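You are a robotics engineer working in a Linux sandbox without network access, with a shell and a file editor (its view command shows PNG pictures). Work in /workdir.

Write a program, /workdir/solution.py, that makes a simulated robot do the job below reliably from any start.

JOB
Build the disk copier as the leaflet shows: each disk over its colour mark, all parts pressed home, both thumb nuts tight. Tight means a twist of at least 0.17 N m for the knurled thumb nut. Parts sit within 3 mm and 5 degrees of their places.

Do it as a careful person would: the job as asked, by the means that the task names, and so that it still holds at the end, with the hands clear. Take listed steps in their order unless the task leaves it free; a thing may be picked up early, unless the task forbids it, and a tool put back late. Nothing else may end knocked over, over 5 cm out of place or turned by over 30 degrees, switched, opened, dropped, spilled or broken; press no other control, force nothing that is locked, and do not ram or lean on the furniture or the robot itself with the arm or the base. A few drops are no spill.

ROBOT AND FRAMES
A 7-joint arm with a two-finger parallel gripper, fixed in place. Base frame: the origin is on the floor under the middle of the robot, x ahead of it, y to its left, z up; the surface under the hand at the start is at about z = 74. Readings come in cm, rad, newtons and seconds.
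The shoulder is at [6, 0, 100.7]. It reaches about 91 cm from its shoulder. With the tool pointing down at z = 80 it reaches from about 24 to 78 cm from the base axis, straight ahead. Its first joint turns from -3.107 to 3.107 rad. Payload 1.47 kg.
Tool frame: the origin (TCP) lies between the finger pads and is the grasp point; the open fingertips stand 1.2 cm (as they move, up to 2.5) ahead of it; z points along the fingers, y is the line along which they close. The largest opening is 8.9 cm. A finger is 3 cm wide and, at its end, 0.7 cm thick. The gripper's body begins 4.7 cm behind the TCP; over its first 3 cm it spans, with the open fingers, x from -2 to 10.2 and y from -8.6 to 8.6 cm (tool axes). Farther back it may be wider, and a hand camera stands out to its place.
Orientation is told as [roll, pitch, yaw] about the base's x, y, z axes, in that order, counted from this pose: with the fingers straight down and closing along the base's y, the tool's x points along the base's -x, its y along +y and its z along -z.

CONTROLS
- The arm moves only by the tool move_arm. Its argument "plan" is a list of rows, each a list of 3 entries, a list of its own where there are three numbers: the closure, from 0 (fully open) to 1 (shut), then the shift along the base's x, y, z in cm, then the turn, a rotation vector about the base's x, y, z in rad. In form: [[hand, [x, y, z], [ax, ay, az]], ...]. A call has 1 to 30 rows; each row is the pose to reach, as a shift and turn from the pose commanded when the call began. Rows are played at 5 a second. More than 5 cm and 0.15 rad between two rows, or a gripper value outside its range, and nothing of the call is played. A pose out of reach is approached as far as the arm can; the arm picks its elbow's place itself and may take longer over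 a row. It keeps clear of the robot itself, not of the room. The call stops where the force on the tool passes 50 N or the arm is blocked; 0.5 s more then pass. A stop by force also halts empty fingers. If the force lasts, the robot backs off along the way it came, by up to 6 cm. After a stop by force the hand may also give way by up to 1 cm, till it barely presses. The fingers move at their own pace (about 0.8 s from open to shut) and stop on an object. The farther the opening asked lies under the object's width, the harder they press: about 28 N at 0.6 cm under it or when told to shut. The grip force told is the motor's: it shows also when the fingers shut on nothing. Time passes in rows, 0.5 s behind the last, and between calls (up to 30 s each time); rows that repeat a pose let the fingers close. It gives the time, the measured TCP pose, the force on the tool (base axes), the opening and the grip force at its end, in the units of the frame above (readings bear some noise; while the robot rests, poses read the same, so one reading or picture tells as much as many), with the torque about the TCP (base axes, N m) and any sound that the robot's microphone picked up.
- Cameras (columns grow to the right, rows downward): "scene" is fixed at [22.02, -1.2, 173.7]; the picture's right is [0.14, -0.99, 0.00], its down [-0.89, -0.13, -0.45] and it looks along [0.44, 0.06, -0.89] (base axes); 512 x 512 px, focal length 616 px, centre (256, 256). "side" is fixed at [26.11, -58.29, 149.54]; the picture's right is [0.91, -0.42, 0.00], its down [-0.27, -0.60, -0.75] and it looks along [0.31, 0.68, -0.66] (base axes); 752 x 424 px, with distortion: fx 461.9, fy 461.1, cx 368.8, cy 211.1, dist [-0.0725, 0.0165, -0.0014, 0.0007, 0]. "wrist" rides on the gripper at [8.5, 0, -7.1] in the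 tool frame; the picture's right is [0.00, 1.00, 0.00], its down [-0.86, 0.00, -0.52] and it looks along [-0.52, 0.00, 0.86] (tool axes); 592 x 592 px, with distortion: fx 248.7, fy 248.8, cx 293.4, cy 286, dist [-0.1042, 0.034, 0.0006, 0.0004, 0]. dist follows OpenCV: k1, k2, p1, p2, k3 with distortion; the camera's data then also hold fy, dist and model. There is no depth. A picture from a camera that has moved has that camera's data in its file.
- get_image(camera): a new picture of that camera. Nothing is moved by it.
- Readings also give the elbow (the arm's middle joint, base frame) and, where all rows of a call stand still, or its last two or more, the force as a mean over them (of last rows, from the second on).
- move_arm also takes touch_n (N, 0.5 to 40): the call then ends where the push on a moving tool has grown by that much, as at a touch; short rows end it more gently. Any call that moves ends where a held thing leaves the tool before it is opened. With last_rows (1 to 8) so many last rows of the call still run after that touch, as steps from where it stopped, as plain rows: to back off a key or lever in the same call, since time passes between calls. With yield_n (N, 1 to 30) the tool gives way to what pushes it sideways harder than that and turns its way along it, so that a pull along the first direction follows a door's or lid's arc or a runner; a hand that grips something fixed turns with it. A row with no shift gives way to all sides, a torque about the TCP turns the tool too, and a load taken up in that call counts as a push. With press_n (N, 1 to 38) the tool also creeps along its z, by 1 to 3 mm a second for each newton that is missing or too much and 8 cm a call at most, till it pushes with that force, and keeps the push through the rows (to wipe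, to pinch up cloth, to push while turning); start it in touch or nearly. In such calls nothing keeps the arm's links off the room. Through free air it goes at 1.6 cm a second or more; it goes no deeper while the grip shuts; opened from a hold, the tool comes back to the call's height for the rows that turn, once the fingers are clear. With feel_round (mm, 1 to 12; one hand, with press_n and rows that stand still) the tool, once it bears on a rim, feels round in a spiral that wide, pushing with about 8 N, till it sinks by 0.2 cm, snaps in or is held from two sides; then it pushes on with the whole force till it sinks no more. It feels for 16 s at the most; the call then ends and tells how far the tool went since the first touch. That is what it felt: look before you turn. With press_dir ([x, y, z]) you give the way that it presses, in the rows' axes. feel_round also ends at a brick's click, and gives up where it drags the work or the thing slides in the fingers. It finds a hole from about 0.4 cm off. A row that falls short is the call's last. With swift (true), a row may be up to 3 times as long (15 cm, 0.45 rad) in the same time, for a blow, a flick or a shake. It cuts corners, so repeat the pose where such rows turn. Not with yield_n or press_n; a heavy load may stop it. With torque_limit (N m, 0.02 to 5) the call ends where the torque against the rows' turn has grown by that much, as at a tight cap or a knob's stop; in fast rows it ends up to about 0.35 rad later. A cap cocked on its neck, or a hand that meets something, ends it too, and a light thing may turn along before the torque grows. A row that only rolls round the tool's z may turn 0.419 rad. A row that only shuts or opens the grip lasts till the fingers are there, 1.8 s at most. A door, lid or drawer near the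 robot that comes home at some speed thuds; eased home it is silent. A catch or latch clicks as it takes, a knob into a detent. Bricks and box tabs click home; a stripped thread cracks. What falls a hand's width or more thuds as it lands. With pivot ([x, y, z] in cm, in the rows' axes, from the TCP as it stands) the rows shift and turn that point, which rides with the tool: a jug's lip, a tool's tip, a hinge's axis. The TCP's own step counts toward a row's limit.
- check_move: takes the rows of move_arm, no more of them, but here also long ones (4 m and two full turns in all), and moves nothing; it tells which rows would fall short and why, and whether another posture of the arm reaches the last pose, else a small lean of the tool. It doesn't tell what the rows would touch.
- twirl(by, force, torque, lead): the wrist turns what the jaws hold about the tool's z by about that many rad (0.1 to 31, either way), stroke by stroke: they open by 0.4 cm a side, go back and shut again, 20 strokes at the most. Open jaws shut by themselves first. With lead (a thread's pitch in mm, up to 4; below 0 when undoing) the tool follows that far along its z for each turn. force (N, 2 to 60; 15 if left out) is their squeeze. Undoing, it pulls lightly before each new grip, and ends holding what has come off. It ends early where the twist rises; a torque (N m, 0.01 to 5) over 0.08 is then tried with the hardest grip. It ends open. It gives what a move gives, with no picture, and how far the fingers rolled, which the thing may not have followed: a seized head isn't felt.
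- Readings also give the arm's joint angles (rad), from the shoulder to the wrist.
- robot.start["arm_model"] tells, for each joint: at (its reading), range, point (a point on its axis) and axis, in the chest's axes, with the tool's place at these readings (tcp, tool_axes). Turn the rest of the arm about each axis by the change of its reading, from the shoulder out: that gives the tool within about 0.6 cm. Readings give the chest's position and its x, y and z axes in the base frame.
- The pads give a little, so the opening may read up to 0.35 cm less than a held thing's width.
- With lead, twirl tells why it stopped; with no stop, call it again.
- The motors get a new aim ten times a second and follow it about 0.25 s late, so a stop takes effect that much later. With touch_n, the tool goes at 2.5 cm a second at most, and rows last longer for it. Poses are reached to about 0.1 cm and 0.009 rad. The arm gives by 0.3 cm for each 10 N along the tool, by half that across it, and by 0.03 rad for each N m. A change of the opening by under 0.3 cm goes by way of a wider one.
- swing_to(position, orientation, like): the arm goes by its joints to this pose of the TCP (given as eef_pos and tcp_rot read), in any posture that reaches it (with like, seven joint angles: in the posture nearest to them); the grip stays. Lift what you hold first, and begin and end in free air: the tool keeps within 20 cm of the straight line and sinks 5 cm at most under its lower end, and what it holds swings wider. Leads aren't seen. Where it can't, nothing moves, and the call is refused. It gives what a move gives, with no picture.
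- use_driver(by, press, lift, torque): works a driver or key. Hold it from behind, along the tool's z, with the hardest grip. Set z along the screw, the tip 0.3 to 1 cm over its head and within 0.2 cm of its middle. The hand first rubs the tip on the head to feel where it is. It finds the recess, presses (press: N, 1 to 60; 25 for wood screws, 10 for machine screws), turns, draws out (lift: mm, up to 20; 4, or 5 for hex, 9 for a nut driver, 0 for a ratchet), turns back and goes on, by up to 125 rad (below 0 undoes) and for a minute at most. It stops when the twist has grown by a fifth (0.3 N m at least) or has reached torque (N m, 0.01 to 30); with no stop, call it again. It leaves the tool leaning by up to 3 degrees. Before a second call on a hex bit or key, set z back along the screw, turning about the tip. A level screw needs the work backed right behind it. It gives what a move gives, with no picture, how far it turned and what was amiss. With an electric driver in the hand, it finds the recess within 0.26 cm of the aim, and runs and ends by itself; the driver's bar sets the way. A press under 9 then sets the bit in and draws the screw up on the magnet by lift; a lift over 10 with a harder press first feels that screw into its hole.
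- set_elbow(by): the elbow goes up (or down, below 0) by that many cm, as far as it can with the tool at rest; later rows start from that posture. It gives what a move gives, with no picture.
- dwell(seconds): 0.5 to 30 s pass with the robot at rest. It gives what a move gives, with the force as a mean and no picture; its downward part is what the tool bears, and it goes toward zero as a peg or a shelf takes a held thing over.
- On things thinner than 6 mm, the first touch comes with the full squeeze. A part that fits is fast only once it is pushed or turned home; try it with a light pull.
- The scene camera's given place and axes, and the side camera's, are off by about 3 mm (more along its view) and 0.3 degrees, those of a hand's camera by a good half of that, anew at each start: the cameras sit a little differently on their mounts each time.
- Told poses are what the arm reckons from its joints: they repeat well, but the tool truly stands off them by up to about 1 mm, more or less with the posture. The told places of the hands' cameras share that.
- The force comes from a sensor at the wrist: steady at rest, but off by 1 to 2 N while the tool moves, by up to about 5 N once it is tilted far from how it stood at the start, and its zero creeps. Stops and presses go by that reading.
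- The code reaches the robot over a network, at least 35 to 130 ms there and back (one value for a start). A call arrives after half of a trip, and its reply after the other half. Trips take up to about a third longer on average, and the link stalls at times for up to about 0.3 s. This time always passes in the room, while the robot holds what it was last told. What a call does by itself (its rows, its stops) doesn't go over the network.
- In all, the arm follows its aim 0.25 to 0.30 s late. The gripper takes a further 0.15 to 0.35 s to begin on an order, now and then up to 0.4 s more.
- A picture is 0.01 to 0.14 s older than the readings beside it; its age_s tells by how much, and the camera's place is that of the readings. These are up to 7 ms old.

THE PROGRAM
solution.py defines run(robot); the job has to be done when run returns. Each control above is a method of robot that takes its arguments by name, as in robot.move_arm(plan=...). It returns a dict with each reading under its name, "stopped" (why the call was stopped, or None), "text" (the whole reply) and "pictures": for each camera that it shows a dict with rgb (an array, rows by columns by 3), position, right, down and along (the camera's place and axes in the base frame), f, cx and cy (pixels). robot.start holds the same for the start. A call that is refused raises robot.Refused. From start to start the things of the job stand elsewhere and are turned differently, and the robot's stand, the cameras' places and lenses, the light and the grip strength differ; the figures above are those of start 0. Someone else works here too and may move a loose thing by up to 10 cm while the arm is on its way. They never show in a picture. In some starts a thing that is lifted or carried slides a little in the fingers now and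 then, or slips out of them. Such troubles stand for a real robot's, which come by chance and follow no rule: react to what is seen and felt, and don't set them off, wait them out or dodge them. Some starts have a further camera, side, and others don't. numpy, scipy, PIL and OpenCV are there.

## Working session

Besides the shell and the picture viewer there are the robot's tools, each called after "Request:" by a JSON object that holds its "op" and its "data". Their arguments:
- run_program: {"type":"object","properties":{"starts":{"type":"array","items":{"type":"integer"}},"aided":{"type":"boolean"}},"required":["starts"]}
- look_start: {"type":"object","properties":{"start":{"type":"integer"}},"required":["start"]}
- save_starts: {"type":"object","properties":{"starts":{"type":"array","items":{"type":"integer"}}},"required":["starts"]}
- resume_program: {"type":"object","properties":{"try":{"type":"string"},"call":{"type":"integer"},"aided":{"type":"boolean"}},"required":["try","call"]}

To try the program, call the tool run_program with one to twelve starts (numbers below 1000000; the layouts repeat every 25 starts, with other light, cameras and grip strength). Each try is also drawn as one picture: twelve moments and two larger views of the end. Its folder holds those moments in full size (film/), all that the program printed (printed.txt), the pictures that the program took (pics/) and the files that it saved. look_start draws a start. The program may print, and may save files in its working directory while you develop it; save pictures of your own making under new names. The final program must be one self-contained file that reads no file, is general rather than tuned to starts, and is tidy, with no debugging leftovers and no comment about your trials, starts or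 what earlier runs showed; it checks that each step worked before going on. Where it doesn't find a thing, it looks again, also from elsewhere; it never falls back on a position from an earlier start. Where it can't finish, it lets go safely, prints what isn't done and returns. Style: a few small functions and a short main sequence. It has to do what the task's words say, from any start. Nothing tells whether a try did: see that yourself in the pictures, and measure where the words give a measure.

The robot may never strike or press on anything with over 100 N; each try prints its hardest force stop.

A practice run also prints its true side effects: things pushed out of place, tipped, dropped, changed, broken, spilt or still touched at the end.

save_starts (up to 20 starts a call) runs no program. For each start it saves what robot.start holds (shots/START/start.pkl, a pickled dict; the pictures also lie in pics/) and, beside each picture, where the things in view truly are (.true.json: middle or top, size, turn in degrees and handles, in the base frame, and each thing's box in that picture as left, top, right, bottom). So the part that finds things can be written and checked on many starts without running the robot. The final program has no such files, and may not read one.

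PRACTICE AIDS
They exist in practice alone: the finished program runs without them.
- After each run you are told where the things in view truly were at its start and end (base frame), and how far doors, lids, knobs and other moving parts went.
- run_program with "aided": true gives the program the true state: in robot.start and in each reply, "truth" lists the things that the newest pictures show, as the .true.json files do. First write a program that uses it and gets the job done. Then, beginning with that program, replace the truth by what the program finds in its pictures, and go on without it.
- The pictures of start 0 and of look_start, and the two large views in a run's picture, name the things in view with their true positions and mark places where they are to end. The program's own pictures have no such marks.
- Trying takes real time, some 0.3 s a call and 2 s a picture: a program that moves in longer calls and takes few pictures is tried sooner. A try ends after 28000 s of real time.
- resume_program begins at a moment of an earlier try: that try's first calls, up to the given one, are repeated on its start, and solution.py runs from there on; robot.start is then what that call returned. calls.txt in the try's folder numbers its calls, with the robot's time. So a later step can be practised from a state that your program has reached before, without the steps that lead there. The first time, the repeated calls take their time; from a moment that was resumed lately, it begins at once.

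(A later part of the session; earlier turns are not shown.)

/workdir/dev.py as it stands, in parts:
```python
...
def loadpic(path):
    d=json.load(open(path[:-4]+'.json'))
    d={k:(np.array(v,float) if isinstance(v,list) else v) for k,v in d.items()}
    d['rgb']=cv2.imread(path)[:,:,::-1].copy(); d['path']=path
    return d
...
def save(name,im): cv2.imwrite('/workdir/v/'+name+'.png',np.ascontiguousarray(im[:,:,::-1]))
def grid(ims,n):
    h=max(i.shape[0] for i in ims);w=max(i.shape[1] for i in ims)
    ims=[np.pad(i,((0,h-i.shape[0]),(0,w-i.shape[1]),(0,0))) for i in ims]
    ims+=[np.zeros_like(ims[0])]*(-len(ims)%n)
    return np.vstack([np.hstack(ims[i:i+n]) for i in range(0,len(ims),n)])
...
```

```bash
cd /workdir; cat runs/008_start7/log.txt | grep -v " pic " | cut -c1-260 | head -130
```

```text
  #1 move_arm {'n': 20, 'd': [5.91, -16.12, -3.3]} t 4.7 [51.96, 10.83, 99.52] F [-0.2, 0.1, -0.2] o 8.9 0.1
  #2 move_arm {'n': 20, 'd': [-0.72, -17.61, -3.43]} t 9.3 [51.28, -6.75, 96.14] F [-0.2, 0.1, 0.0] o 8.9 0.0
  #3 move_arm {'n': 4, 'd': [-0.71, -2.52, -0.51]} t 10.7 [50.61, -9.25, 95.6] F [0.0, 0.0, 0.0] o 8.9 0.0
  #4 swing_to {} t 11.9 [50.61, -9.22, 95.6] F [0.1, 0.2, 0.1] o 8.9 0.1
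  #6 move_arm {'n': 12, 'd': [7.39, -7.32, -5.41]} t 15.3 [57.94, -16.59, 90.21] F [-0.4, -0.4, 0.0] o 8.9 0.1
  #7 swing_to {} t 16.4 [57.97, -16.54, 90.23] F [-0.6, -0.1, 0.2] o 8.9 0.1
  #9 move_arm {'n': 13, 'd': [5.23, 9.54, 4.56]} t 20.6 [63.25, -7.08, 94.83] F [0.1, 0.1, -0.2] o 8.9 0.0
  #10 swing_to {} t 22.4 [63.25, -7.09, 94.82] F [0.0, -0.1, -0.3] o 8.9 0.0
  #12 move_arm {'n': 11, 'd': [-1.3, 9.75, 5.99]} t 25.5 [61.86, 2.71, 100.76] F [-0.2, 0.0, 0.0] o 8.9 0.1
  #13 swing_to {} t 26.5 [61.89, 2.76, 100.79] F [-0.2, -0.2, 0.2] o 8.9 0.0
mount [-0.25, 0.16, -0.43, 0.06, -0.05, 0.03] base [56.83, -5.9, 74.0, 0.0, 0.0, -89.9]
===== power module w 2.2 tool [0.0, -0.17, 3.74, 180.0, 7.5, -90.0]
  #15 move_arm {'n': 1, 'd': [0.0, 0.0, 0.0]} t 29.8 [61.89, 2.76, 100.78] F [0.2, 0.0, 0.2] o 3.23 0.1
  #16 move_arm {'n': 20, 'd': [-10.27, -9.92, -12.84]} t 34.5 [51.59, -7.19, 87.94] F [-0.4, 0.0, -0.1] o 3.23 0.0
  #17 move_arm {'n': 5, 'd': [-3.31, -1.65, -6.52]} t 36.2 [48.33, -8.87, 81.34] F [0.1, 0.0, 0.3] o 3.23 0.0
  #18 swing_to {} t 37.4 [48.34, -8.84, 81.37] F [-0.1, 0.2, -0.1] o 3.23 0.0
look1 [48.42, -8.69, 73.99, 0.01, 0.0, -25.93] 0.6339697743873216 from [48.4, -8.7, 74.0, 0.0, 0.0, -26.0]
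  #20 move_arm {'n': 1, 'd': [0.02, 0.01, -2.61]} t 38.4 [48.33, -8.89, 78.78] F [-0.1, -0.1, -0.2] o 3.23 0.2
look2 [48.41, -8.7, 73.98, 0.01, 0.0, -25.95] 0.6155883217699695
  #22 move_arm {'touch_n': 6, 'n': 2, 'd': [-0.01, -0.01, -1.08]} t 39.6 [48.37, -8.86, 77.72] F [0.0, -0.4, 0.2] o 3.23 0.0
  #23 move_arm {'n': 1, 'd': [0.0, 0.0, 0.0]} t 40.8 [48.33, -8.84, 77.67] F [-0.3, 0.1, 0.0] o 2.21 27.9
  #24 move_arm {'n': 3, 'd': [0.0, 0.0, 2.0]} t 42.0 [48.37, -8.86, 79.7] F [0.0, 0.1, -0.2] o 2.21 28.1
  #25 move_arm {'n': 1, 'd': [0.0, 0.0, 2.0]} t 42.8 [48.3, -8.86, 81.73] F [-0.2, 0.2, -0.2] o 2.21 28.2
inhand [0.01, 0.1, -0.07, 0.2, -0.0, -0.0] 0.52 115
  #27 move_arm {'n': 17, 'd': [5.55, -6.86, 1.93]} t 47.0 [53.88, -15.74, 83.63] F [0.1, -0.2, -0.3] o 2.21 27.7
inhand [-0.02, -0.08, -0.12, -0.42, 0.0, 0.0] 0.44 101
base1 [56.71, -5.96, 73.98, -0.01, -0.0, -90.19] 0.6091173759693757
  #29 move_arm {'n': 1, 'd': [-0.16, -0.05, -2.51]} t 48.2 [53.7, -15.75, 81.14] F [0.2, -0.3, -0.5] o 2.21 27.7
inhand [-0.02, 0.01, -0.06, -0.17, 0.0, 0.0] 0.56 100
base2 [56.85, -5.95, 73.98, -0.0, 0.0, -90.11] 0.6265420091376611
  #31 move_arm {'n': 1, 'd': [0.15, 0.01, -0.2]} t 49.3 [53.87, -15.75, 80.85] F [0.0, -0.1, -0.5] o 2.21 28.0
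above [0.0, 0.01, 0.73, 0.18, -0.11, -0.14]
  #32 move_arm {'touch_n': 3, 'n': 14, 'd': [0.0, 0.0, -2.0]} t 51.0 [53.82, -15.78, 80.38] F [-1.0, -0.1, -1.0] o 2.21 27.4 heard: snap stopped in row 6: the force on the tool changed by as much as was asked; the commanded pose now lies on the row's line, as 
touch 3 [0.03, -0.05, 0.26, -0.05, -0.11, -0.14]
  #33 move_arm {'touch_n': 8, 'n': 10, 'd': [0.0, 0.0, -1.46]} t 52.6 [53.82, -15.77, 80.38] F [-0.4, 0.1, -0.2] o 2.21 27.8 stopped in row 5: the force on the tool changed by as much as was asked; the commanded pose now lies on the row's line, as far along as
touch 8 [0.02, -0.05, 0.26, -0.05, -0.11, -0.14]
  #34 move_arm {'touch_n': 15, 'n': 10, 'd': [0.0, 0.0, -1.46]} t 54.4 [53.82, -15.77, 80.38] F [0.3, 0.1, 0.0] o 2.21 27.7 stopped in row 6: the force on the tool changed by as much as was asked; the commanded pose now lies on the row's line, as far along as 
touch 15 [0.03, -0.05, 0.26, 0.07, -0.23, -0.16]
  #35 move_arm {'touch_n': 25, 'n': 10, 'd': [0.0, 0.0, -1.46]} t 57.0 [53.82, -15.77, 80.36] F [-0.5, 0.2, -0.2] o 2.21 27.6 stopped in row 10: the force on the tool changed by as much as was asked; the commanded pose now lies on the row's line, as far along 
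touch 25 [0.03, -0.03, 0.24, 0.3, -0.23, -0.16]
inhand [0.0, 0.03, -0.04, -0.73, 0.0, 0.0] 0.56 101
  #37 move_arm {'n': 1, 'd': [0.0, 0.0, 0.0]} t 58.3 [53.82, -15.78, 80.36] F [-0.1, 0.1, -0.2] o 2.82 0.0
  #38 move_arm {'n': 2, 'd': [0.0, 0.0, 3.66]} t 59.3 [53.82, -15.77, 84.02] F [-0.1, 0.1, -0.2] o 2.82 0.1
seated [0.02, 0.01, 0.25, -0.03, 0.05, 0.03] 0.6605679084470273
===== heat sink w 2.4 tool [0.0, -1.12, 3.77, -180.0, -7.5, 90.0]
  #40 move_arm {'n': 1, 'd': [0.0, 0.0, 0.0]} t 62.4 [53.85, -15.77, 84.03] F [-0.2, 0.1, -0.5] o 3.39 0.1
  #41 move_arm {'n': 20, 'd': [7.03, 6.54, 13.75]} t 67.1 [60.92, -9.21, 97.77] F [0.3, -0.1, -0.3] o 3.39 0.1
  #42 move_arm {'n': 11, 'd': [2.68, 3.46, -16.17]} t 69.9 [63.58, -5.76, 81.69] F [0.0, -0.2, 0.3] o 3.39 0.0
  #43 swing_to {} t 70.9 [63.54, -5.75, 81.58] F [0.0, 0.3, -0.4] o 3.39 0.0
look1 [64.75, -5.78, 74.0, -0.02, 0.01, -92.63] 0.7377377740734334 from [64.7, -5.8, 74.0, 0.0, 0.0, -92.0]
  #45 move_arm {'n': 1, 'd': [0.05, 0.03, -2.6]} t 72.2 [63.62, -5.76, 78.95] F [0.0, 0.2, -0.4] o 3.39 0.0
look2 [64.76, -5.8, 74.0, -0.06, 0.01, -92.67] 0.7025764778273713
  #47 move_arm {'touch_n': 6, 'n': 2, 'd': [0.01, -0.02, -1.23]} t 73.5 [63.63, -5.76, 77.77] F [0.1, 0.2, -0.1] o 3.39 0.0
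  #48 move_arm {'n': 1, 'd': [0.0, 0.0, 0.0]} t 74.9 [63.62, -5.76, 77.76] F [-0.2, -0.1, 0.0] o 2.4 28.1
  #49 move_arm {'n': 3, 'd': [0.0, 0.0, 2.0]} t 76.0 [63.66, -5.78, 79.77] F [-0.1, 0.2, -0.5] o 2.4 27.9
  #50 move_arm {'n': 1, 'd': [0.0, 0.0, 2.0]} t 77.0 [63.61, -5.74, 81.75] F [0.0, 0.3, -0.5] o 2.4 27.6
inhand [-0.02, -0.07, -0.01, -1.19, -0.0, -0.01] 0.64 154
  #52 move_arm {'n': 19, 'd': [-4.0, -8.86, 1.92]} t 81.7 [59.71, -14.63, 83.69] F [0.0, 0.2, -0.1] o 2.4 27.5
  #53 swing_to {} t 82.9 [59.65, -14.63, 83.75] F [0.2, 0.0, -0.4] o 2.4 27.9
inhand [0.01, -0.08, -0.06, -0.58, -0.0, -0.0] 0.71 172
base1 [56.85, -5.88, 73.98, 0.0, 0.01, -90.16] 0.5591368533175141
  #55 move_arm {'n': 1, 'd': [-0.01, 0.07, -2.5]} t 83.9 [59.63, -14.52, 81.18] F [0.0, 0.1, 0.0] o 2.4 27.8
inhand [0.0, -0.04, -0.05, -0.71, -0.0, -0.0] 0.75 173
base2 [56.79, -5.96, 73.97, 0.0, 0.02, -90.22] 0.605718860011909
  #57 move_arm {'n': 1, 'd': [-0.07, -0.08, -0.21]} t 85.0 [59.52, -14.66, 80.96] F [0.0, 0.5, 0.0] o 2.4 28.4
above [0.04, 0.03, 0.78, -0.03, 0.07, 0.24]
  #58 move_arm {'touch_n': 3, 'n': 14, 'd': [0.0, 0.0, -2.0]} t 86.7 [59.61, -14.7, 80.46] F [1.3, -0.8, -1.4] o 2.4 27.7 heard: snap stopped in row 6: the force on the tool changed by as much as was asked; the commanded pose now lies on the row's line, as far
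touch 3 [-0.05, 0.08, 0.29, 0.08, 0.07, 0.24]
  #59 move_arm {'touch_n': 8, 'n': 10, 'd': [0.0, 0.0, -1.48]} t 88.4 [59.62, -14.7, 80.46] F [0.2, -0.5, 0.5] o 2.4 27.3 stopped in row 6: the force on the tool changed by as much as was asked; the commanded pose now lies on the row's line, as far along as th
touch 8 [-0.06, 0.08, 0.29, 0.08, 0.07, 0.24]
  #60 move_arm {'touch_n': 15, 'n': 10, 'd': [0.0, 0.0, -1.48]} t 90.5 [59.62, -14.7, 80.46] F [0.2, -0.4, 0.7] o 2.4 28.2 stopped in row 7: the force on the tool changed by as much as was asked; the commanded pose now lies on the row's line, as far along as t
touch 15 [-0.06, 0.08, 0.29, 0.08, 0.07, 0.24]
  #61 move_arm {'touch_n': 25, 'n': 10, 'd': [0.0, 0.0, -1.48]} t 93.2 [59.61, -14.69, 80.41] F [0.4, -0.6, 0.1] o 2.4 27.8 stopped in row 10: the force on the tool changed by as much as was asked; the commanded pose now lies on the row's line, as far along as
touch 25 [-0.06, 0.09, 0.24, 0.48, 0.13, 0.19]
inhand [-0.0, -0.11, 0.0, -0.78, -0.0, -0.0] 0.73 159
  #63 move_arm {'n': 1, 'd': [0.0, 0.0, 0.0]} t 95.1 [59.55, -14.62, 80.4] F [0.1, 0.0, -0.1] o 3.01 0.0
  #64 move_arm {'n': 2, 'd': [0.0, 0.0, 3.83]} t 96.2 [59.55, -14.6, 84.22] F [0.1, 0.0, -0.2] o 3.01 0.0
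seated [-0.05, -0.0, 0.32, -0.09, -0.16, 0.06] 0.6587338692469326
===== outer memory w 0.3 tool [0.0, -1.65, 4.74, 180.0, 15.0, -90.0]
  #66 move_arm {'n': 1, 'd': [0.0, 0.0, 0.0]} t 99.7 [59.55, -14.61, 84.24] F [0.0, 0.1, 0.0] o 1.28 0.0
  #67 move_arm {'n': 18, 'd': [8.09, -18.77, -0.84]} t 104.8 [67.72, -33.47, 83.51] F [0.2, 0.1, -0.3] o 1.28 0.1
  #68 swing_to {} t 106.5 [67.65, -33.39, 83.39] F [0.1, -0.1, -0.3] o 1.28 0.1
look1 [69.27, -33.36, 74.8, 0.0, -0.04, -90.05] 0.6735384376909981 from [69.3, -33.4, 74.8, 0.0, 0.0, -90.0]
  #70 move_arm {'n': 1, 'd': [-0.03, 0.05, -2.6]} t 107.7 [67.63, -33.35, 80.77] F [0.1, 0.0, -0.6] o 1.28 0.1
look2 [69.26, -33.36, 74.8, 0.0, -0.08, -90.03] 0.6729440896027126
  #72 move_arm {'touch_n': 6, 'n': 2, 'd': [-0.01, 0.0, -1.26]} t 109.0 [67.63, -33.36, 79.51] F [0.1, 0.0, -0.4] o 1.28 0.0
  #73 move_arm {'n': 1, 'd': [0.0, 0.0, 0.0]} t 110.4 [67.63, -33.36, 79.53] F [0.1, 0.0, -0.3] o 0.35 25.3
  #74 move_arm {'n': 3, 'd': [0.0, 0.0, 2.0]} t 111.6 [67.58, -33.34, 81.48] F [0.0, 0.0, -0.5] o 0.35 25.9
  #75 move_arm {'n': 1, 'd': [0.0, 0.0, 2.0]} t 112.5 [67.64, -33.35, 83.53] F [0.4, -0.1, -0.5] o 0.35 25.0
inhand [-0.03, 0.0, -0.01, -0.14, -0.0, 0.0] 0.48 276
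  #77 move_arm {'n': 14, 'd': [-12.48, 19.89, 1.25]} t 116.2 [55.18, -13.45, 84.72] F [0.1, -0.4, -0.7] o 0.32 25.4
inhand [-0.05, -0.01, 0.01, 0.19, 0.0, -0.0] 0.46 253
base1 [56.8, -5.97, 73.96, -0.01, 0.03, -90.11] 0.6537692134988078
  #79 move_arm {'n': 1, 'd': [0.03, -0.02, -2.51]} t 117.3 [55.11, -13.47, 82.29] F [0.1, -0.1, -0.4] o 0.32 25.8
inhand [-0.03, 0.01, 0.0, 0.32, 0.0, -0.0] 0.52 257
base2 [56.89, -5.94, 73.97, -0.01, 0.06, -90.06] 0.6369493157019391
  #81 move_arm {'n': 1, 'd': [0.1, 0.03, -0.19]} t 118.5 [55.28, -13.4, 82.08] F [-0.2, -0.4, -0.3] o 0.32 25.5
above [-0.04, 0.03, 0.89, 0.01, -0.13, 0.02]
  #82 move_arm {'touch_n': 3, 'n': 15, 'd': [0.0, 0.0, -2.1]} t 120.0 [55.25, -13.46, 81.76] F [-1.7, -0.2, -0.8] o 0.32 25.1 stopped in row 4: the force on the tool changed by as much as was asked; the commanded pose now lies on the row's line, as far along a
touch 3 [0.02, -0.02, 0.56, -0.22, -0.13, 0.02]
  #83 move_arm {'touch_n': 8, 'n': 12, 'd': [0.0, 0.0, -1.77]} t 121.6 [55.15, -13.49, 81.6] F [-0.9, 0.0, 0.2] o 0.32 25.1 stopped in row 5: the force on the tool changed by as much as was asked; the commanded pose now lies on the row's line, as far along as 
touch 8 [0.05, -0.08, 0.41, 0.3, -0.02, -0.06]
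  #84 move_arm {'touch_n': 15, 'n': 11, 'd': [0.0, 0.0, -1.61]} t 123.5 [55.15, -13.49, 81.43] F [-4.0, 0.6, 1.0] o 0.32 25.2 heard: snap stopped in row 7: the force on the tool changed by as much as was asked; the commanded pose now lies on the row's line, as
touch 15 [0.05, -0.11, 0.23, -0.1, -0.02, -0.06]
  #85 move_arm {'touch_n': 25, 'n': 10, 'd': [0.0, 0.0, -1.44]} t 126.1 [55.15, -13.49, 81.41] F [-3.9, 0.6, 1.7] o 0.32 25.0 stopped in row 10: the force on the tool changed by as much as was asked; the commanded pose now lies on the row's line, as far along 
touch 25 [0.05, -0.1, 0.22, 0.12, -0.02, -0.0]
inhand [-0.05, -0.01, -0.0, -0.39, -0.0, 0.0] 0.57 243
  #87 move_arm {'n': 1, 'd': [0.0, 0.0, 0.0]} t 128.1 [55.15, -13.49, 81.41] F [0.0, 0.0, -0.2] o 0.8 0.0
  #88 move_arm {'n': 2, 'd': [0.0, 0.0, 3.86]} t 129.2 [55.29, -13.49, 85.28] F [0.1, -0.2, 0.0] o 0.8 0.0
seated [-0.02, 0.0, -0.0, 0.0, 0.26, 0.09] 0.6496374544056597
===== inner memory w 0.3 tool [0.0, 0.0, 4.88, 180.0, 0.0, 90.0]
  #90 move_arm {'n': 1, 'd': [0.0, 0.0, 0.0]} t 131.6 [55.27, -13.49, 85.24] F [-0.2, -0.1, -0.7] o 1.28 0.1
  #91 move_arm {'n': 20, 'd': [11.37, -11.3, 11.53]} t 136.3 [66.66, -24.81, 96.8] F [0.0, 0.2, 0.5] o 1.28 0.0
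  #92 move_arm {'n': 9, 'd': [2.67, -4.65, -13.4]} t 139.5 [69.36, -29.36, 83.48] F [-0.2, 0.2, -0.5] o 1.28 0.0
  #93 swing_to {} t 141.4 [69.27, -29.42, 83.41] F [-0.4, 0.4, -0.1] o 1.28 0.1
look1 [69.31, -29.32, 74.8, 0.0, 0.0, -90.26] 0.6671062954585602 from [69.3, -29.4, 74.8, 0.0, 0.0, -90.0]
  #95 move_arm {'n': 1, 'd': [0.01, 0.08, -2.6]} t 142.4 [69.31, -29.38, 80.94] F [-0.2, 0.4, 0.6] o 1.28 0.1
look2 [69.32, -29.31, 74.8, 0.01, -0.02, -90.21] 0.698336796575151
  #97 move_arm {'touch_n': 6, 'n': 2, 'd': [0.01, 0.01, -1.12]} t 143.7 [69.32, -29.34, 79.69] F [0.0, 0.2, -0.2] o 1.28 0.1
  #98 move_arm {'n': 1, 'd': [0.0, 0.0, 0.0]} t 145.1 [69.33, -29.33, 79.69] F [0.0, 0.4, -0.3] o 0.35 25.1
  #99 move_arm {'n': 3, 'd': [0.0, 0.0, 2.0]} t 146.3 [69.29, -29.31, 81.69] F [-0.5, 0.1, -0.6] o 0.35 25.6
  #100 move_arm {'n': 1, 'd': [0.0, 0.0, 2.0]} t 147.8 [69.26, -29.31, 83.61] F [-0.2, 0.2, -0.3] o 0.35 25.5
inhand [0.0, 0.03, -0.02, 0.11, 0.0, -0.0] 0.56 246
  #102 move_arm {'n': 13, 'd': [-12.42, 17.77, 1.28]} t 151.4 [56.87, -11.55, 84.94] F [-0.2, 0.2, 0.1] o 0.35 25.4
inhand [-0.04, -0.01, -0.02, -0.02, -0.0, 0.0] 0.67 200
base1 [56.73, -5.96, 73.96, -0.0, 0.05, -89.84] 0.5944716899105853
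  #104 move_arm {'n': 1, 'd': [-0.14, -0.02, -2.52]} t 153.3 [56.85, -11.55, 82.46] F [-0.4, 0.4, -0.2] o 0.32 24.9
inhand [-0.03, 0.02, -0.01, 0.12, 0.0, -0.0] 0.69 200
base2 [56.75, -5.97, 73.95, 0.01, 0.06, -89.87] 0.6278966249880858
  #106 move_arm {'n': 1, 'd': [0.01, -0.01, -0.21]} t 154.3 [56.81, -11.54, 82.24] F [-0.3, 0.3, -0.4] o 0.32 25.3
```

View /workdir/runs/008_start7/film.png

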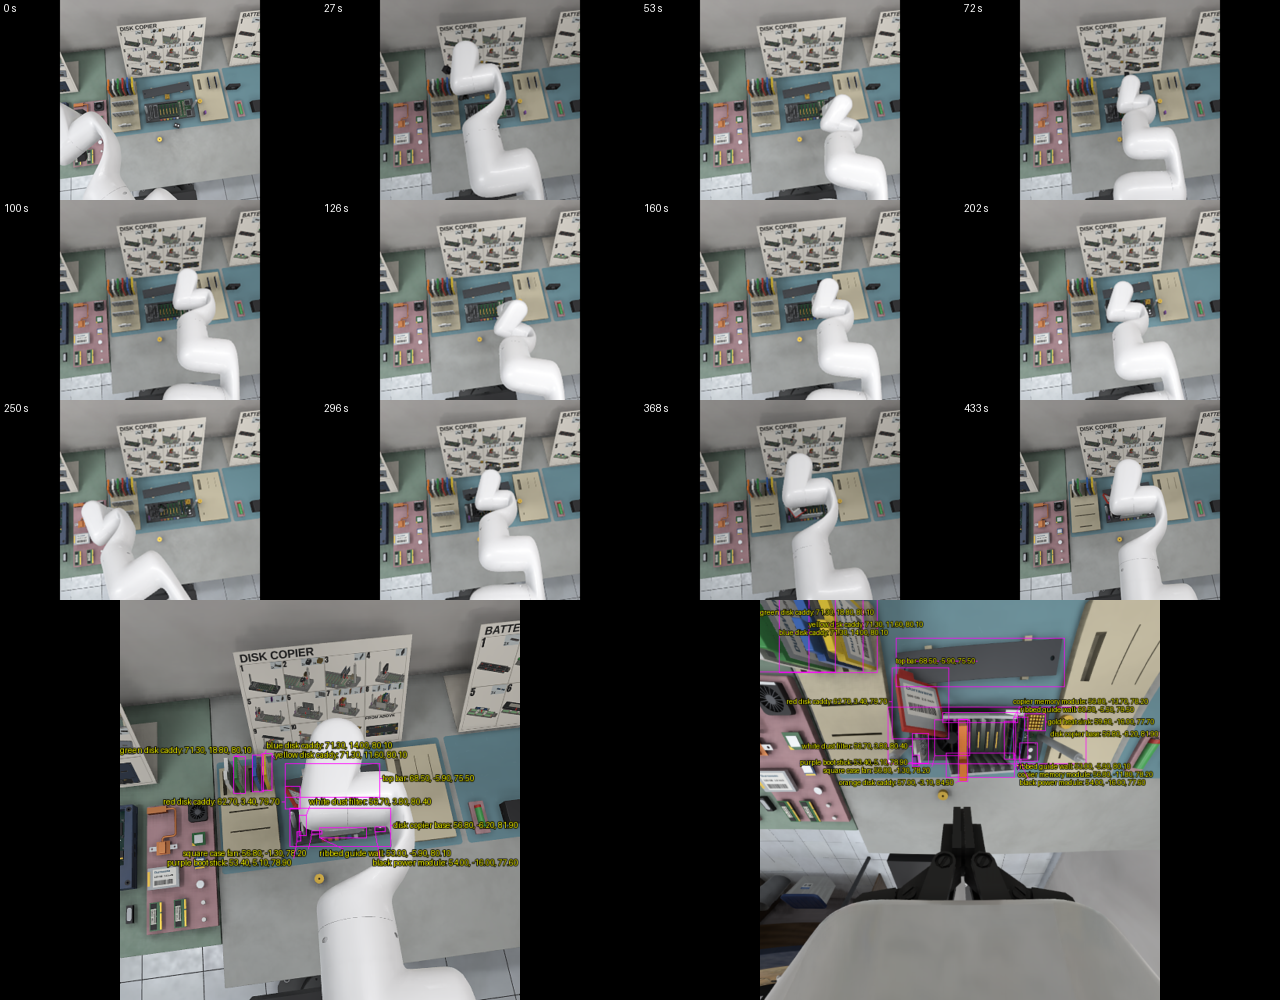

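```bash
cd /workdir; cat runs/008_start7/log.txt | grep -v " pic " | sed 's/the force on the tool changed.*/TOUCH/' | cut -c1-200 | tail -n +131 | grep -v "swing_to" | grep -v "move_arm {'n'"
```

```text
above [-0.02, 0.04, 0.91, 0.11, -0.19, 0.18]
  #107 move_arm {'touch_n': 3, 'n': 15, 'd': [0.0, 0.0, -2.1]} t 156.3 [56.81, -11.6, 81.57] F [-0.4, -0.7, -1.8] o 0.32 25.7 heard: snap stopped in row 7: TOUCH
touch 3 [0.03, 0.03, 0.24, 0.0, -0.08, 0.18]
  #108 move_arm {'touch_n': 8, 'n': 10, 'd': [0.0, 0.0, -1.44]} t 157.9 [56.81, -11.6, 81.57] F [-0.9, -0.1, 0.0] o 0.32 25.1 stopped in row 5: TOUCH
touch 8 [0.04, 0.03, 0.24, 0.0, -0.19, 0.18]
  #109 move_arm {'touch_n': 15, 'n': 10, 'd': [0.0, 0.0, -1.44]} t 159.8 [56.81, -11.6, 81.57] F [-1.1, 0.2, 0.9] o 0.32 25.5 stopped in row 7: TOUCH
touch 15 [0.04, 0.03, 0.24, 0.0, -0.19, 0.18]
  #110 move_arm {'touch_n': 25, 'n': 10, 'd': [0.0, 0.0, -1.44]} t 162.4 [56.81, -11.6, 81.55] F [0.5, 0.0, -0.3] o 0.32 25.0 stopped in row 10: TOUCH
touch 25 [0.04, 0.05, 0.22, 0.23, -0.19, 0.18]
inhand [-0.07, -0.01, -0.02, -0.01, -0.0, 0.0] 0.56 175
seated [-0.06, -0.0, 0.07, -0.03, 0.24, 0.01] 0.7837607814153046
===== fan w 6.0 tool [0.0, 0.0, 4.53, 180.0, 7.5, 180.0]
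look1 [65.21, -41.93, 73.99, 0.05, -0.05, -4.59] 0.4348855410144457 from [65.3, -42.1, 74.0, 0.0, 0.0, -4.0]
look2 [65.22, -41.92, 73.98, 0.09, -0.16, -4.8] 0.3691214927823864
  #122 move_arm {'touch_n': 6, 'n': 5, 'd': [0.0, 0.01, -4.48]} t 182.2 [65.26, -41.93, 78.54] F [-0.1, 0.0, -0.1] o 7.01 0.2
inhand [0.42, 0.02, -0.25, -0.0, -1.84, 0.0] 0.64 166
inhand [0.39, 0.01, -0.24, -0.0, -0.24, 0.0] 0.77 166
base1 [56.78, -6.14, 73.95, 0.01, 0.06, -89.89] 0.6937754478699922
inhand [0.34, 0.03, -0.29, 0.0, 0.31, -0.0] 0.73 141
base2 [56.73, -6.15, 73.94, 0.0, 0.05, -89.88] 0.6524010443840983
above [0.05, -0.08, 1.42, -0.02, 0.01, -0.06]
  #133 move_arm {'touch_n': 3, 'n': 18, 'd': [0.0, 0.0, -2.65]} t 195.0 [56.75, 1.51, 82.21] F [-0.7, 0.1, 0.1] o 6.02 27.9 stopped in row 3: TOUCH
touch 3 [0.04, -0.03, 1.35, 0.09, 0.01, -0.04]
  #134 move_arm {'touch_n': 8, 'n': 18, 'd': [0.0, 0.0, -2.55]} t 196.6 [56.79, 1.51, 82.21] F [-0.3, 0.2, 0.4] o 6.02 28.2 stopped in row 5: TOUCH
touch 8 [0.04, -0.08, 1.35, -0.02, 0.01, -0.06]
  #135 move_arm {'touch_n': 15, 'n': 18, 'd': [0.0, 0.0, -2.55]} t 198.8 [56.78, 1.5, 82.21] F [-0.9, 0.5, 1.0] o 6.02 27.9 stopped in row 8: TOUCH
touch 15 [0.03, -0.06, 1.35, 0.09, 0.01, -0.04]
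  #136 move_arm {'touch_n': 25, 'n': 18, 'd': [0.0, 0.0, -2.55]} t 201.8 [56.8, 1.43, 82.01] F [-0.8, 0.1, 0.6] o 6.02 27.7 stopped in row 12: TOUCH
touch 25 [-0.04, -0.09, 1.15, -0.02, 0.01, -0.06]
inhand [0.26, -0.0, -0.11, -0.0, -1.3, 0.0] 0.48 136
seated [-0.01, -0.02, -0.41, 0.01, -0.05, 0.1] 0.3388651077439653
===== boot stick w 0.8 tool [-0.0, -0.1, 4.51, -180.0, -7.5, 90.0]
look1 [52.7, -23.85, 75.0, 0.0, -0.02, -90.13] 0.42974036752622596 from [52.8, -24.0, 75.0, 0.0, 0.0, -90.0]
look2 [52.66, -23.84, 75.0, 0.0, -0.06, -90.23] 0.490937597204612
  #147 move_arm {'touch_n': 6, 'n': 3, 'd': [-0.04, 0.01, -2.99]} t 214.9 [52.59, -23.8, 79.49] F [-0.4, 0.5, -0.1] o 1.82 0.1
inhand [-0.01, 0.0, -0.02, -0.05, -0.0, 0.0] 0.19 56
inhand [-0.0, 0.0, -0.0, 0.0, 0.0, 0.0] 0.0 0
base1 [56.77, -6.26, 73.94, 0.0, 0.06, -90.06] 0.575299917100173
inhand [0.0, 0.0, 0.0, 0.0, 0.0, 0.0] 0.0 0
base2 [56.69, -6.31, 73.93, 0.01, 0.06, -90.05] 0.5304548304503334
above [-0.04, -0.05, 1.06, -0.0, 0.05, 0.25]
  #158 move_arm {'touch_n': 3, 'n': 16, 'd': [0.0, 0.0, -2.3]} t 227.9 [53.15, 5.14, 81.79] F [-0.2, -2.1, 0.3] o 0.8 28.0 stopped in row 3: TOUCH
touch 3 [0.15, 0.02, 0.96, -0.0, -0.23, 0.04]
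  #159 move_arm {'touch_n': 8, 'n': 15, 'd': [0.0, 0.0, -2.16]} t 229.6 [53.16, 5.15, 81.57] F [0.0, -2.5, -0.9] o 0.8 27.9 stopped in row 6: TOUCH
touch 8 [0.15, 0.03, 0.74, -0.0, -0.29, 0.04]
  #160 move_arm {'touch_n': 15, 'n': 13, 'd': [0.0, 0.0, -1.94]} t 232.0 [53.15, 5.14, 81.19] F [-0.9, -2.6, 1.7] o 0.8 28.0 heard: snap stopped in row 9: TOUCH
touch 15 [0.15, 0.02, 0.36, -0.0, -0.23, 0.04]
  #161 move_arm {'touch_n': 25, 'n': 11, 'd': [0.0, 0.0, -1.56]} t 234.7 [53.19, 5.14, 81.17] F [-0.9, -2.8, 2.5] o 0.8 27.9 stopped in row 11: TOUCH
touch 25 [0.15, 0.07, 0.34, 0.11, -0.23, 0.04]
inhand [0.0, 0.0, 0.0, 0.0, 0.0, 0.0] 0.0 0
seated [0.0, 0.0, -0.0, 0.0, 0.0, -0.0] 0.0
===== dust filter w 0.5 tool [0.0, 2.03, 7.83, 180.0, 7.5, 90.0]
look1 [51.31, 17.72, 74.4, -0.0, -0.03, -0.01] 0.7494578304269957 from [51.3, 17.6, 74.4, 0.0, 0.0, 0.0]
look2 [51.29, 17.74, 74.39, -0.01, -0.05, 0.01] 0.6058692914830679
  #172 move_arm {'touch_n': 6, 'n': 3, 'd': [-0.02, 0.02, -2.97]} t 252.4 [51.26, 19.76, 82.19] F [-0.2, 0.4, 0.3] o 1.47 0.1
inhand [0.03, -0.09, -0.02, -0.74, -0.0, 0.0] 0.46 184
inhand [-0.04, -0.04, -0.02, -0.26, -0.0, 0.0] 0.34 121
base1 [56.74, -6.21, 73.93, 0.01, 0.06, -90.01] 0.5519537592286224
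inhand [-0.04, 0.12, -0.06, 0.52, 0.0, -0.0] 0.61 118
base2 [56.71, -6.21, 73.93, 0.01, 0.07, -89.96] 0.5215096677120707
above [-0.06, 0.02, 1.53, 0.15, 0.17, 0.15]
  #183 move_arm {'touch_n': 3, 'n': 19, 'd': [0.0, 0.0, -2.75]} t 264.8 [58.71, 3.82, 85.67] F [-0.3, 0.3, 0.6] o 0.48 26.3 stopped in row 3: TOUCH
touch 3 [-0.07, -0.0, 1.54, 0.04, 0.17, 0.15]
  #184 move_arm {'touch_n': 8, 'n': 19, 'd': [0.0, 0.0, -2.74]} t 266.4 [58.77, 3.82, 85.66] F [-0.6, 0.5, 1.0] o 0.48 26.5 stopped in row 5: TOUCH
touch 8 [-0.07, 0.06, 1.53, 0.04, 0.17, 0.15]
  #185 move_arm {'touch_n': 15, 'n': 19, 'd': [0.0, 0.0, -2.73]} t 268.5 [58.81, 3.82, 85.68] F [-0.5, 0.3, 1.0] o 0.48 26.2 stopped in row 8: TOUCH
touch 15 [-0.07, 0.1, 1.55, 0.04, 0.17, 0.15]
  #186 move_arm {'touch_n': 25, 'n': 19, 'd': [0.0, 0.0, -2.75]} t 271.5 [58.83, 3.82, 85.68] F [-1.3, 0.0, 1.8] o 0.48 26.6 stopped in row 12: TOUCH
touch 25 [-0.07, 0.13, 1.54, 0.15, 0.17, 0.15]
inhand [-0.03, 0.04, -0.03, 0.05, 0.0, -0.0] 0.55 109
seated [0.09, 0.01, 0.0, 0.01, 0.15, 0.1] 0.6538947534740359
===== back wall w 0.8 tool [-0.0, -0.2, 8.71, 180.0, 0.0, 180.0]
look1 [62.69, 17.7, 74.4, 0.13, 0.02, -90.4] 0.6376883592223985 from [62.7, 17.6, 74.4, 0.0, 0.0, -90.0]
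look2 [62.72, 17.74, 74.4, 0.33, 0.06, -90.35] 0.6472854100267594
  #197 move_arm {'touch_n': 6, 'n': 4, 'd': [-0.01, 0.03, -3.08]} t 284.4 [62.42, 17.74, 83.12] F [-0.2, 0.3, -0.1] o 1.79 0.3
inhand [-0.2, 0.04, 0.07, -0.0, 0.44, 0.0] 0.45 192
inhand [-0.22, -0.02, -0.02, -0.0, 0.99, 0.0] 0.57 208
base1 [56.77, -6.2, 73.92, 0.01, 0.07, -89.91] 0.5678951594956633
inhand [-0.19, -0.03, -0.06, -0.0, 0.63, 0.0] 0.52 208
base2 [56.75, -6.16, 73.92, 0.01, 0.07, -89.82] 0.5319805915381008
above [-0.08, -0.03, 1.28, -0.03, -0.07, -0.12]
  #207 move_arm {'touch_n': 3, 'n': 17, 'd': [0.0, 0.0, -2.5]} t 295.7 [60.32, -5.31, 83.77] F [-0.2, 0.3, 0.4] o 0.83 28.0 stopped in row 13: TOUCH
touch 3 [0.0, 0.01, -0.28, -0.03, -0.19, -0.12]
  #208 move_arm {'touch_n': 8, 'n': 7, 'd': [0.0, 0.0, -0.92]} t 297.3 [60.34, -5.29, 83.77] F [-0.3, 0.2, 0.6] o 0.83 28.0 stopped in row 5: TOUCH
touch 8 [-0.0, 0.03, -0.28, -0.03, -0.3, -0.18]
  #209 move_arm {'touch_n': 15, 'n': 7, 'd': [0.0, 0.0, -0.92]} t 299.6 [60.37, -5.27, 83.74] F [-0.8, 0.1, 0.8] o 0.83 27.7 stopped in row 7: TOUCH
touch 15 [-0.0, 0.04, -0.31, -0.14, -0.42, -0.07]
  #210 move_arm {'touch_n': 25, 'n': 6, 'd': [0.0, 0.0, -0.89]} t 301.4 [60.39, -5.27, 83.73] F [-5.3, 1.0, 14.5] o 0.83 28.0
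touch 25 [-0.04, 0.06, -0.32, -0.15, -0.19, -0.07]
inhand [-0.15, 0.03, 0.03, -0.0, 0.3, 0.0] 0.47 180
seated [-0.0, 0.04, 0.11, 0.64, -0.11, -0.52] 0.6301003719022309
===== front wall w 0.8 tool [-0.0, -0.2, 6.11, 180.0, 0.0, 180.0]
look1 [57.18, 17.73, 74.4, 0.12, 0.02, -90.43] 0.5948187178503161 from [57.2, 17.6, 74.4, 0.0, 0.0, -90.0]
look2 [57.19, 17.75, 74.4, 0.31, 0.03, -90.33] 0.5612547072023416
  #220 move_arm {'touch_n': 6, 'n': 6, 'd': [-0.02, 0.02, -5.68]} t 313.5 [56.94, 17.75, 80.49] F [-0.3, 0.4, 0.0] o 1.76 0.0
inhand [-0.06, 0.02, 0.12, -0.0, 0.57, 0.0] 0.29 156
inhand [-0.17, -0.0, 0.01, -0.0, 1.3, 0.01] 0.36 156
base1 [56.8, -6.11, 73.93, 0.01, 0.07, -89.89] 0.6630418917938088
inhand [-0.17, 0.01, 0.02, -0.0, 0.7, 0.0] 0.39 158
base2 [56.75, -6.1, 73.93, 0.01, 0.07, -89.92] 0.6470363977868339
above [0.04, -0.01, 1.31, -0.08, -0.07, 0.3]
  #232 move_arm {'touch_n': 3, 'n': 17, 'd': [0.0, 0.0, -2.5]} t 328.9 [53.2, -5.32, 82.55] F [-0.2, 0.2, 0.2] o 0.83 27.8 stopped in row 3: TOUCH
touch 3 [0.02, -0.03, 1.1, -0.08, -0.07, 0.3]
  #233 move_arm {'touch_n': 8, 'n': 16, 'd': [0.0, 0.0, -2.3]} t 330.4 [53.24, -5.33, 82.53] F [-0.2, 0.6, 1.1] o 0.83 28.3 stopped in row 5: TOUCH
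touch 8 [0.02, -0.07, 1.08, -0.02, -0.18, 0.19]
  #234 move_arm {'touch_n': 15, 'n': 16, 'd': [0.0, 0.0, -2.28]} t 333.7 [53.29, -5.64, 81.66] F [-0.8, 0.6, 0.8] o 0.83 27.5 stopped in row 13: TOUCH
touch 15 [-0.28, -0.14, 0.21, -0.2, -0.3, -0.04]
  #235 move_arm {'touch_n': 25, 'n': 10, 'd': [-0.12, 0.31, -1.41]} t 336.5 [53.33, -5.63, 81.65] F [-1.0, 0.8, 1.3] o 0.83 28.0 stopped in row 10: TOUCH
touch 25 [-0.31, -0.12, 0.2, 0.32, 0.1, -0.15]
inhand [-0.05, -0.01, -0.03, 0.0, -0.97, -0.01] 0.36 143
seated [-0.0, -0.02, 0.01, 1.54, -0.03, 0.19] 0.5069079031185121
===== red disk w 7.0 tool [-0.0, 0.0, 8.8, 180.0, 0.0, 0.0]
look1 [71.33, 16.49, 74.39, -0.03, 0.04, -89.28] 0.5847480385195636 from [71.3, 16.4, 74.4, 0.0, 0.0, -90.0]
look2 [71.33, 16.49, 74.38, -0.14, 0.11, -89.23] 0.4792167204874853
  #245 move_arm {'touch_n': 6, 'n': 6, 'd': [0.01, -0.02, -5.72]} t 349.6 [71.41, 16.47, 83.1] F [-0.2, 0.3, 0.3] o 8.0 0.1
inhand [-0.15, 0.04, -0.07, 0.0, 0.26, -0.0] 0.49 187
inhand [-0.12, -0.03, -0.08, 0.0, 0.23, -0.0] 0.65 302
base1 [56.74, -6.1, 73.92, 0.01, 0.07, -90.03] 0.5714199867828395
inhand [-0.18, 0.01, -0.02, 0.0, 0.72, -0.01] 0.56 307
base2 [56.81, -6.1, 73.93, 0.01, 0.07, -89.99] 0.5952043206945509
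above [0.02, 0.12, 8.41, -0.55, -0.48, -0.16]
  #255 move_arm {'touch_n': 3, 'n': 17, 'd': [0.0, 0.0, -6.5]} t 359.7 [57.0, -1.0, 93.81] F [-0.3, -0.1, 1.3] o 7.01 27.4 stopped in row 2: TOUCH
touch 3 [0.03, 0.09, 8.42, -0.55, -0.48, -0.16]
  #256 move_arm {'touch_n': 8, 'n': 18, 'd': [0.0, 0.0, -7.11]} t 360.9 [56.99, -1.0, 93.81] F [-0.5, -0.1, 0.6] o 7.01 27.7 stopped in row 3: TOUCH
touch 8 [0.03, 0.08, 8.42, -0.49, -0.48, -0.16]
  #257 move_arm {'touch_n': 15, 'n': 18, 'd': [0.0, 0.0, -7.11]} t 362.4 [57.06, -0.97, 93.75] F [-0.3, 0.2, -0.7] o 7.04 27.5 stopped in row 5: TOUCH
touch 15 [0.0, 0.16, 8.35, -0.44, -0.48, -0.05]
  #258 move_arm {'touch_n': 25, 'n': 18, 'd': [0.0, 0.0, -7.05]} t 365.2 [57.45, -0.99, 91.9] F [-0.3, 0.6, 2.4] o 7.62 21.7 stopped in row 11: TOUCH
touch 25 [0.02, 0.56, 6.5, -0.38, -0.48, -0.22]
inhand [0.41, -0.01, -0.16, -0.0, -2.06, 0.02] 0.26 305
seated [-0.06, 0.04, 0.24, 0.04, 0.21, -0.13] 0.3600469662653702
  #265 move_arm {'touch_n': 3, 'n': 20, 'd': [0.0, 0.0, -3.81]} t 378.4 [55.0, -1.01, 89.59] F [0.0, 0.1, 0.1] o 0.0 22.7
  #266 move_arm {'touch_n': 3, 'n': 1, 'd': [0.0, 0.0, -0.19]} t 379.2 [55.03, -1.0, 89.49] F [0.1, 0.0, 0.4] o 0.0 22.4
press 3 -1.09
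  #267 move_arm {'touch_n': 8, 'n': 1, 'd': [0.0, 0.0, 0.0]} t 380.0 [55.01, -0.99, 89.43] F [-0.3, 0.0, 0.2] o 0.0 22.3
press 8 -1.15
  #268 move_arm {'touch_n': 15, 'n': 1, 'd': [0.0, 0.0, 0.0]} t 381.0 [55.01, -0.99, 89.44] F [-0.1, 0.3, -0.1] o 0.0 22.4
press 15 -1.14
  #269 move_arm {'touch_n': 25, 'n': 1, 'd': [0.0, 0.0, 0.0]} t 381.8 [55.01, -0.99, 89.44] F [-0.4, 0.2, 0.0] o 0.0 22.1
press 25 -1.14
===== orange disk w 7.0 tool [-0.0, 0.0, 10.9, 180.0, 0.0, 0.0]
look1 [71.34, 23.63, 74.39, -0.05, 0.04, -89.7] 0.498794582770962 from [71.3, 23.6, 74.4, 0.0, 0.0, -90.0]
look2 [71.3, 23.62, 74.38, -0.14, 0.09, -89.68] 0.4164052609246334
  #277 move_arm {'touch_n': 6, 'n': 4, 'd': [-0.03, -0.02, -3.61]} t 396.9 [71.29, 23.58, 85.3] F [-0.2, 0.1, 0.2] o 8.03 0.1
inhand [-0.19, 0.01, -0.13, -0.0, 0.33, 0.0] 0.64 192
inhand [-0.19, 0.02, -0.1, -0.0, 0.25, 0.0] 0.72 308
base1 [56.8, -6.16, 73.93, 0.01, 0.07, -90.01] 0.5908772416419911
inhand [-0.11, 0.02, -0.13, -0.0, 0.01, 0.0] 0.7 308
base2 [56.79, -6.15, 73.93, 0.01, 0.07, -90.0] 0.5908915444834546
above [-0.07, 0.01, 7.74, -0.09, 0.13, -0.08]
  #288 move_arm {'touch_n': 3, 'n': 17, 'd': [0.0, 0.0, -6.5]} t 410.1 [56.79, -2.87, 92.25] F [1.5, -0.8, -1.4] o 7.01 27.6 stopped in row 10: TOUCH
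touch 3 [0.05, 0.06, 4.68, 0.25, -0.1, -0.08]
  #289 move_arm {'touch_n': 8, 'n': 9, 'd': [0.0, 0.0, -3.38]} t 412.7 [56.88, -2.87, 89.69] F [1.6, -0.5, 0.0] o 7.01 28.1 stopped in row 9: TOUCH
touch 8 [0.08, 0.19, 2.12, 0.43, -0.21, -0.08]
  #290 move_arm {'touch_n': 15, 'n': 3, 'd': [0.0, 0.0, -0.82]} t 413.9 [56.97, -2.87, 89.6] F [0.3, -0.4, 11.9] o 7.01 27.5
touch 15 [0.08, 0.19, 2.03, -0.03, -0.21, 0.03]
inhand [-0.15, -0.0, -0.07, -0.0, 0.29, 0.0] 0.64 267
seated [-0.02, 0.08, -0.18, -0.39, 0.09, -0.35] 0.40061697229107496
  #297 move_arm {'touch_n': 3, 'n': 20, 'd': [0.0, 0.0, -3.81]} t 424.9 [55.04, -2.83, 92.66] F [-0.4, 0.2, 0.4] o 0.0 22.0 stopped in row 7: TOUCH
press 3 2.08
  #298 move_arm {'touch_n': 8, 'n': 16, 'd': [0.0, 0.0, -3.08]} t 426.2 [55.06, -2.87, 92.66] F [-1.0, 0.1, 1.0] o 0.0 22.6 stopped in row 4: TOUCH
press 8 2.08
  #299 move_arm {'touch_n': 15, 'n': 16, 'd': [0.0, 0.0, -3.08]} t 427.9 [55.09, -2.87, 92.66] F [-1.2, 0.1, 1.1] o 0.0 21.7 stopped in row 5: TOUCH
press 15 2.08
  #300 move_arm {'touch_n': 25, 'n': 16, 'd': [0.0, 0.0, -3.08]} t 430.5 [55.21, -2.94, 92.57] F [-1.2, -0.1, 6.6] o 0.0 22.5 stopped in row 10: TOUCH
press 25 1.99
```

```bash
cd /workdir; cat runs/008_start7/log.txt | sed 's/the force on the tool changed.*/TOUCH/' | cut -c1-220 | grep -E "#(13[6-9]|18[0-9]|190|21[0-3]|23[4-8]|25[0-4]|259|26[01]|29[0-3]) "; ls runs/008_start7/pics | grep wrist.png | tr '\n' ' '; python - <<'EOF'
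import dev,glob
ims=[dev.loadpic(f'runs/008_start7/pics/{n}_wrist.png')['rgb'][120:470,120:470] for n in ('130','137','140','181','187','190','230','239','253')]
import cv2
dev.save('a',dev.grid([cv2.resize(i,None,fx=1.7,fy=1.7,interpolation=cv2.INTER_CUBIC) for i in ims],3))
EOF
```

```text
  #136 move_arm {'touch_n': 25, 'n': 18, 'd': [0.0, 0.0, -2.55]} t 201.8 [56.8, 1.43, 82.01] F [-0.8, 0.1, 0.6] o 6.02 27.7 stopped in row 12: TOUCH
  #137 pic wrist
  #138 move_arm {'n': 1, 'd': [0.0, 0.0, 0.0]} t 203.2 [56.71, 1.45, 82.02] F [-0.4, 0.2, -0.1] o 6.59 0.0
  #139 move_arm {'n': 4, 'd': [0.0, 0.0, 7.07]} t 204.6 [56.72, 1.46, 89.15] F [-0.8, 0.5, -0.3] o 6.59 0.0
  #180 move_arm {'n': 1, 'd': [0.05, 0.1, -2.5]} t 262.6 [58.8, 3.82, 85.9] F [-0.5, 0.4, 0.0] o 0.48 25.6
  #181 pic wrist
  #182 move_arm {'n': 1, 'd': [-0.05, 0.0, -0.2]} t 263.6 [58.72, 3.81, 85.67] F [-0.2, 0.6, 1.0] o 0.48 26.3
  #183 move_arm {'touch_n': 3, 'n': 19, 'd': [0.0, 0.0, -2.75]} t 264.8 [58.71, 3.82, 85.67] F [-0.3, 0.3, 0.6] o 0.48 26.3 stopped in row 3: TOUCH
  #184 move_arm {'touch_n': 8, 'n': 19, 'd': [0.0, 0.0, -2.74]} t 266.4 [58.77, 3.82, 85.66] F [-0.6, 0.5, 1.0] o 0.48 26.5 stopped in row 5: TOUCH
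  #185 move_arm {'touch_n': 15, 'n': 19, 'd': [0.0, 0.0, -2.73]} t 268.5 [58.81, 3.82, 85.68] F [-0.5, 0.3, 1.0] o 0.48 26.2 stopped in row 8: TOUCH
  #186 move_arm {'touch_n': 25, 'n': 19, 'd': [0.0, 0.0, -2.75]} t 271.5 [58.83, 3.82, 85.68] F [-1.3, 0.0, 1.8] o 0.48 26.6 stopped in row 12: TOUCH
  #187 pic wrist
  #188 move_arm {'n': 1, 'd': [0.0, 0.0, 0.0]} t 273.4 [58.73, 3.72, 85.58] F [-0.4, 0.2, 0.0] o 1.09 0.0
  #189 move_arm {'n': 3, 'd': [0.0, 0.0, 5.57]} t 274.6 [58.66, 3.76, 91.18] F [-0.3, 0.5, 0.3] o 1.09 0.1
  #190 pic wrist
  #210 move_arm {'touch_n': 25, 'n': 6, 'd': [0.0, 0.0, -0.89]} t 301.4 [60.39, -5.27, 83.73] F [-5.3, 1.0, 14.5] o 0.83 28.0
  #211 pic wrist
  #212 move_arm {'n': 1, 'd': [0.0, 0.0, 0.0]} t 303.4 [60.36, -5.27, 83.73] F [-0.2, 0.5, 0.0] o 1.34 0.1
  #213 move_arm {'n': 3, 'd': [0.0, 0.0, 5.69]} t 304.6 [60.24, -5.37, 88.49] F [-0.6, 0.2, -0.1] o 1.34 0.2
  #234 move_arm {'touch_n': 15, 'n': 16, 'd': [0.0, 0.0, -2.28]} t 333.7 [53.29, -5.64, 81.66] F [-0.8, 0.6, 0.8] o 0.83 27.5 stopped in row 13: TOUCH
  #235 move_arm {'touch_n': 25, 'n': 10, 'd': [-0.12, 0.31, -1.41]} t 336.5 [53.33, -5.63, 81.65] F [-1.0, 0.8, 1.3] o 0.83 28.0 stopped in row 10: TOUCH
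  #236 pic wrist
  #237 move_arm {'n': 1, 'd': [0.0, 0.0, 0.0]} t 337.8 [53.44, -5.65, 81.63] F [-0.4, 0.3, 0.0] o 1.34 0.1
  #238 move_arm {'n': 5, 'd': [0.0, 0.0, 8.29]} t 339.4 [53.32, -5.64, 89.89] F [-0.5, 0.3, -0.1] o 1.34 0.2
  #250 move_arm {'n': 11, 'd': [-14.58, -17.5, 8.72]} t 356.6 [56.84, -1.07, 95.89] F [0.0, 0.2, -1.0] o 7.01 27.4
  #251 pic wrist
  #252 move_arm {'n': 1, 'd': [0.0, 0.0, -2.5]} t 357.6 [56.99, -1.0, 93.81] F [-0.1, 0.2, 6.5] o 7.01 28.1
  #253 pic wrist
  #254 move_arm {'n': 1, 'd': [0.06, 0.0, -0.2]} t 358.6 [57.03, -0.99, 93.8] F [0.0, 0.1, 9.2] o 7.01 27.6
  #259 pic wrist
  #260 move_arm {'n': 1, 'd': [0.0, 0.0, 0.0]} t 366.8 [57.38, -0.98, 91.84] F [0.3, 0.4, 2.2] o 7.65 0.2
  #261 move_arm {'n': 5, 'd': [0.0, 0.0, 8.3]} t 368.4 [57.44, -0.98, 100.17] F [-0.2, 0.3, 0.2] o 7.62 0.2
  #290 move_arm {'touch_n': 15, 'n': 3, 'd': [0.0, 0.0, -0.82]} t 413.9 [56.97, -2.87, 89.6] F [0.3, -0.4, 11.9] o 7.01 27.5
  #291 pic wrist
  #292 move_arm {'n': 1, 'd': [0.0, 0.0, 0.0]} t 416.4 [56.98, -2.88, 89.62] F [-0.4, 0.3, -0.1] o 7.65 0.1
  #293 move_arm {'n': 4, 'd': [0.0, 0.0, 6.2]} t 417.8 [56.75, -2.84, 95.02] F [-0.3, 0.0, 0.1] o 7.65 0.0
000_wrist.png 006_wrist.png 010_wrist.png 014_wrist.png 018_wrist.png 024_wrist.png 026_wrist.png 032_wrist.png 035_wrist.png 037_wrist.png 044_wrist.png 048_wrist.png 054_wrist.png 057_wrist.png 062_wrist.png 066_wrist.png 068_wrist.png 076_wrist.png 079_wrist.png 085_wrist.png 087_wrist.png 093_wrist.png 095_wrist.png 097_wrist.png 105_wrist.png 108_wrist.png 114_wrist.png 116_wrist.png 122_wrist.png 125_wrist.png 127_wrist.png 134_wrist.png 137_wrist.png 144_wrist.png 146_wrist.png 151_wrist.png 155_wrist.png 157_wrist.png 164_wrist.png 167_wrist.png 171_wrist.png 174_wrist.png 179_wrist.png 183_wrist.png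 185_wrist.png 191_wrist.png 195_wrist.png 199_wrist.png 202_wrist.png 207_wrist.png 210_wrist.png 212_wrist.png 219_wrist.png 222_wrist.png 227_wrist.png 229_wrist.png 234_wrist.png 236_wrist.png 238_wrist.png 245_wrist.png 248_wrist.png 251_wrist.png 253_wrist.png 259_wrist.png 263_wrist.png 265_wrist.png 272_wrist.png 275_wrist.png 278_wrist.png 280_wrist.png 286_wrist.png 288_wrist.png 290_wrist.png 296_wrist.png 300_wrist.png 313_wrist.png 315_wrist.png 320_wrist.png 323_wrist.png 325_wrist.png 331_wrist.png 334_wrist.png 344_wrist.png Traceback (most recent call last):
  File "<stdin>", line 2, in <module>
  File "/workdir/dev.py", line 7, in loadpic
    d=json.load(open(path[:-4]+'.json'))
                ~~~~^^^^^^^^^^^^^^^^^^^
FileNotFoundError: [Errno 2] No such file or directory: 'runs/008_start7/pics/130_wrist.json'
```

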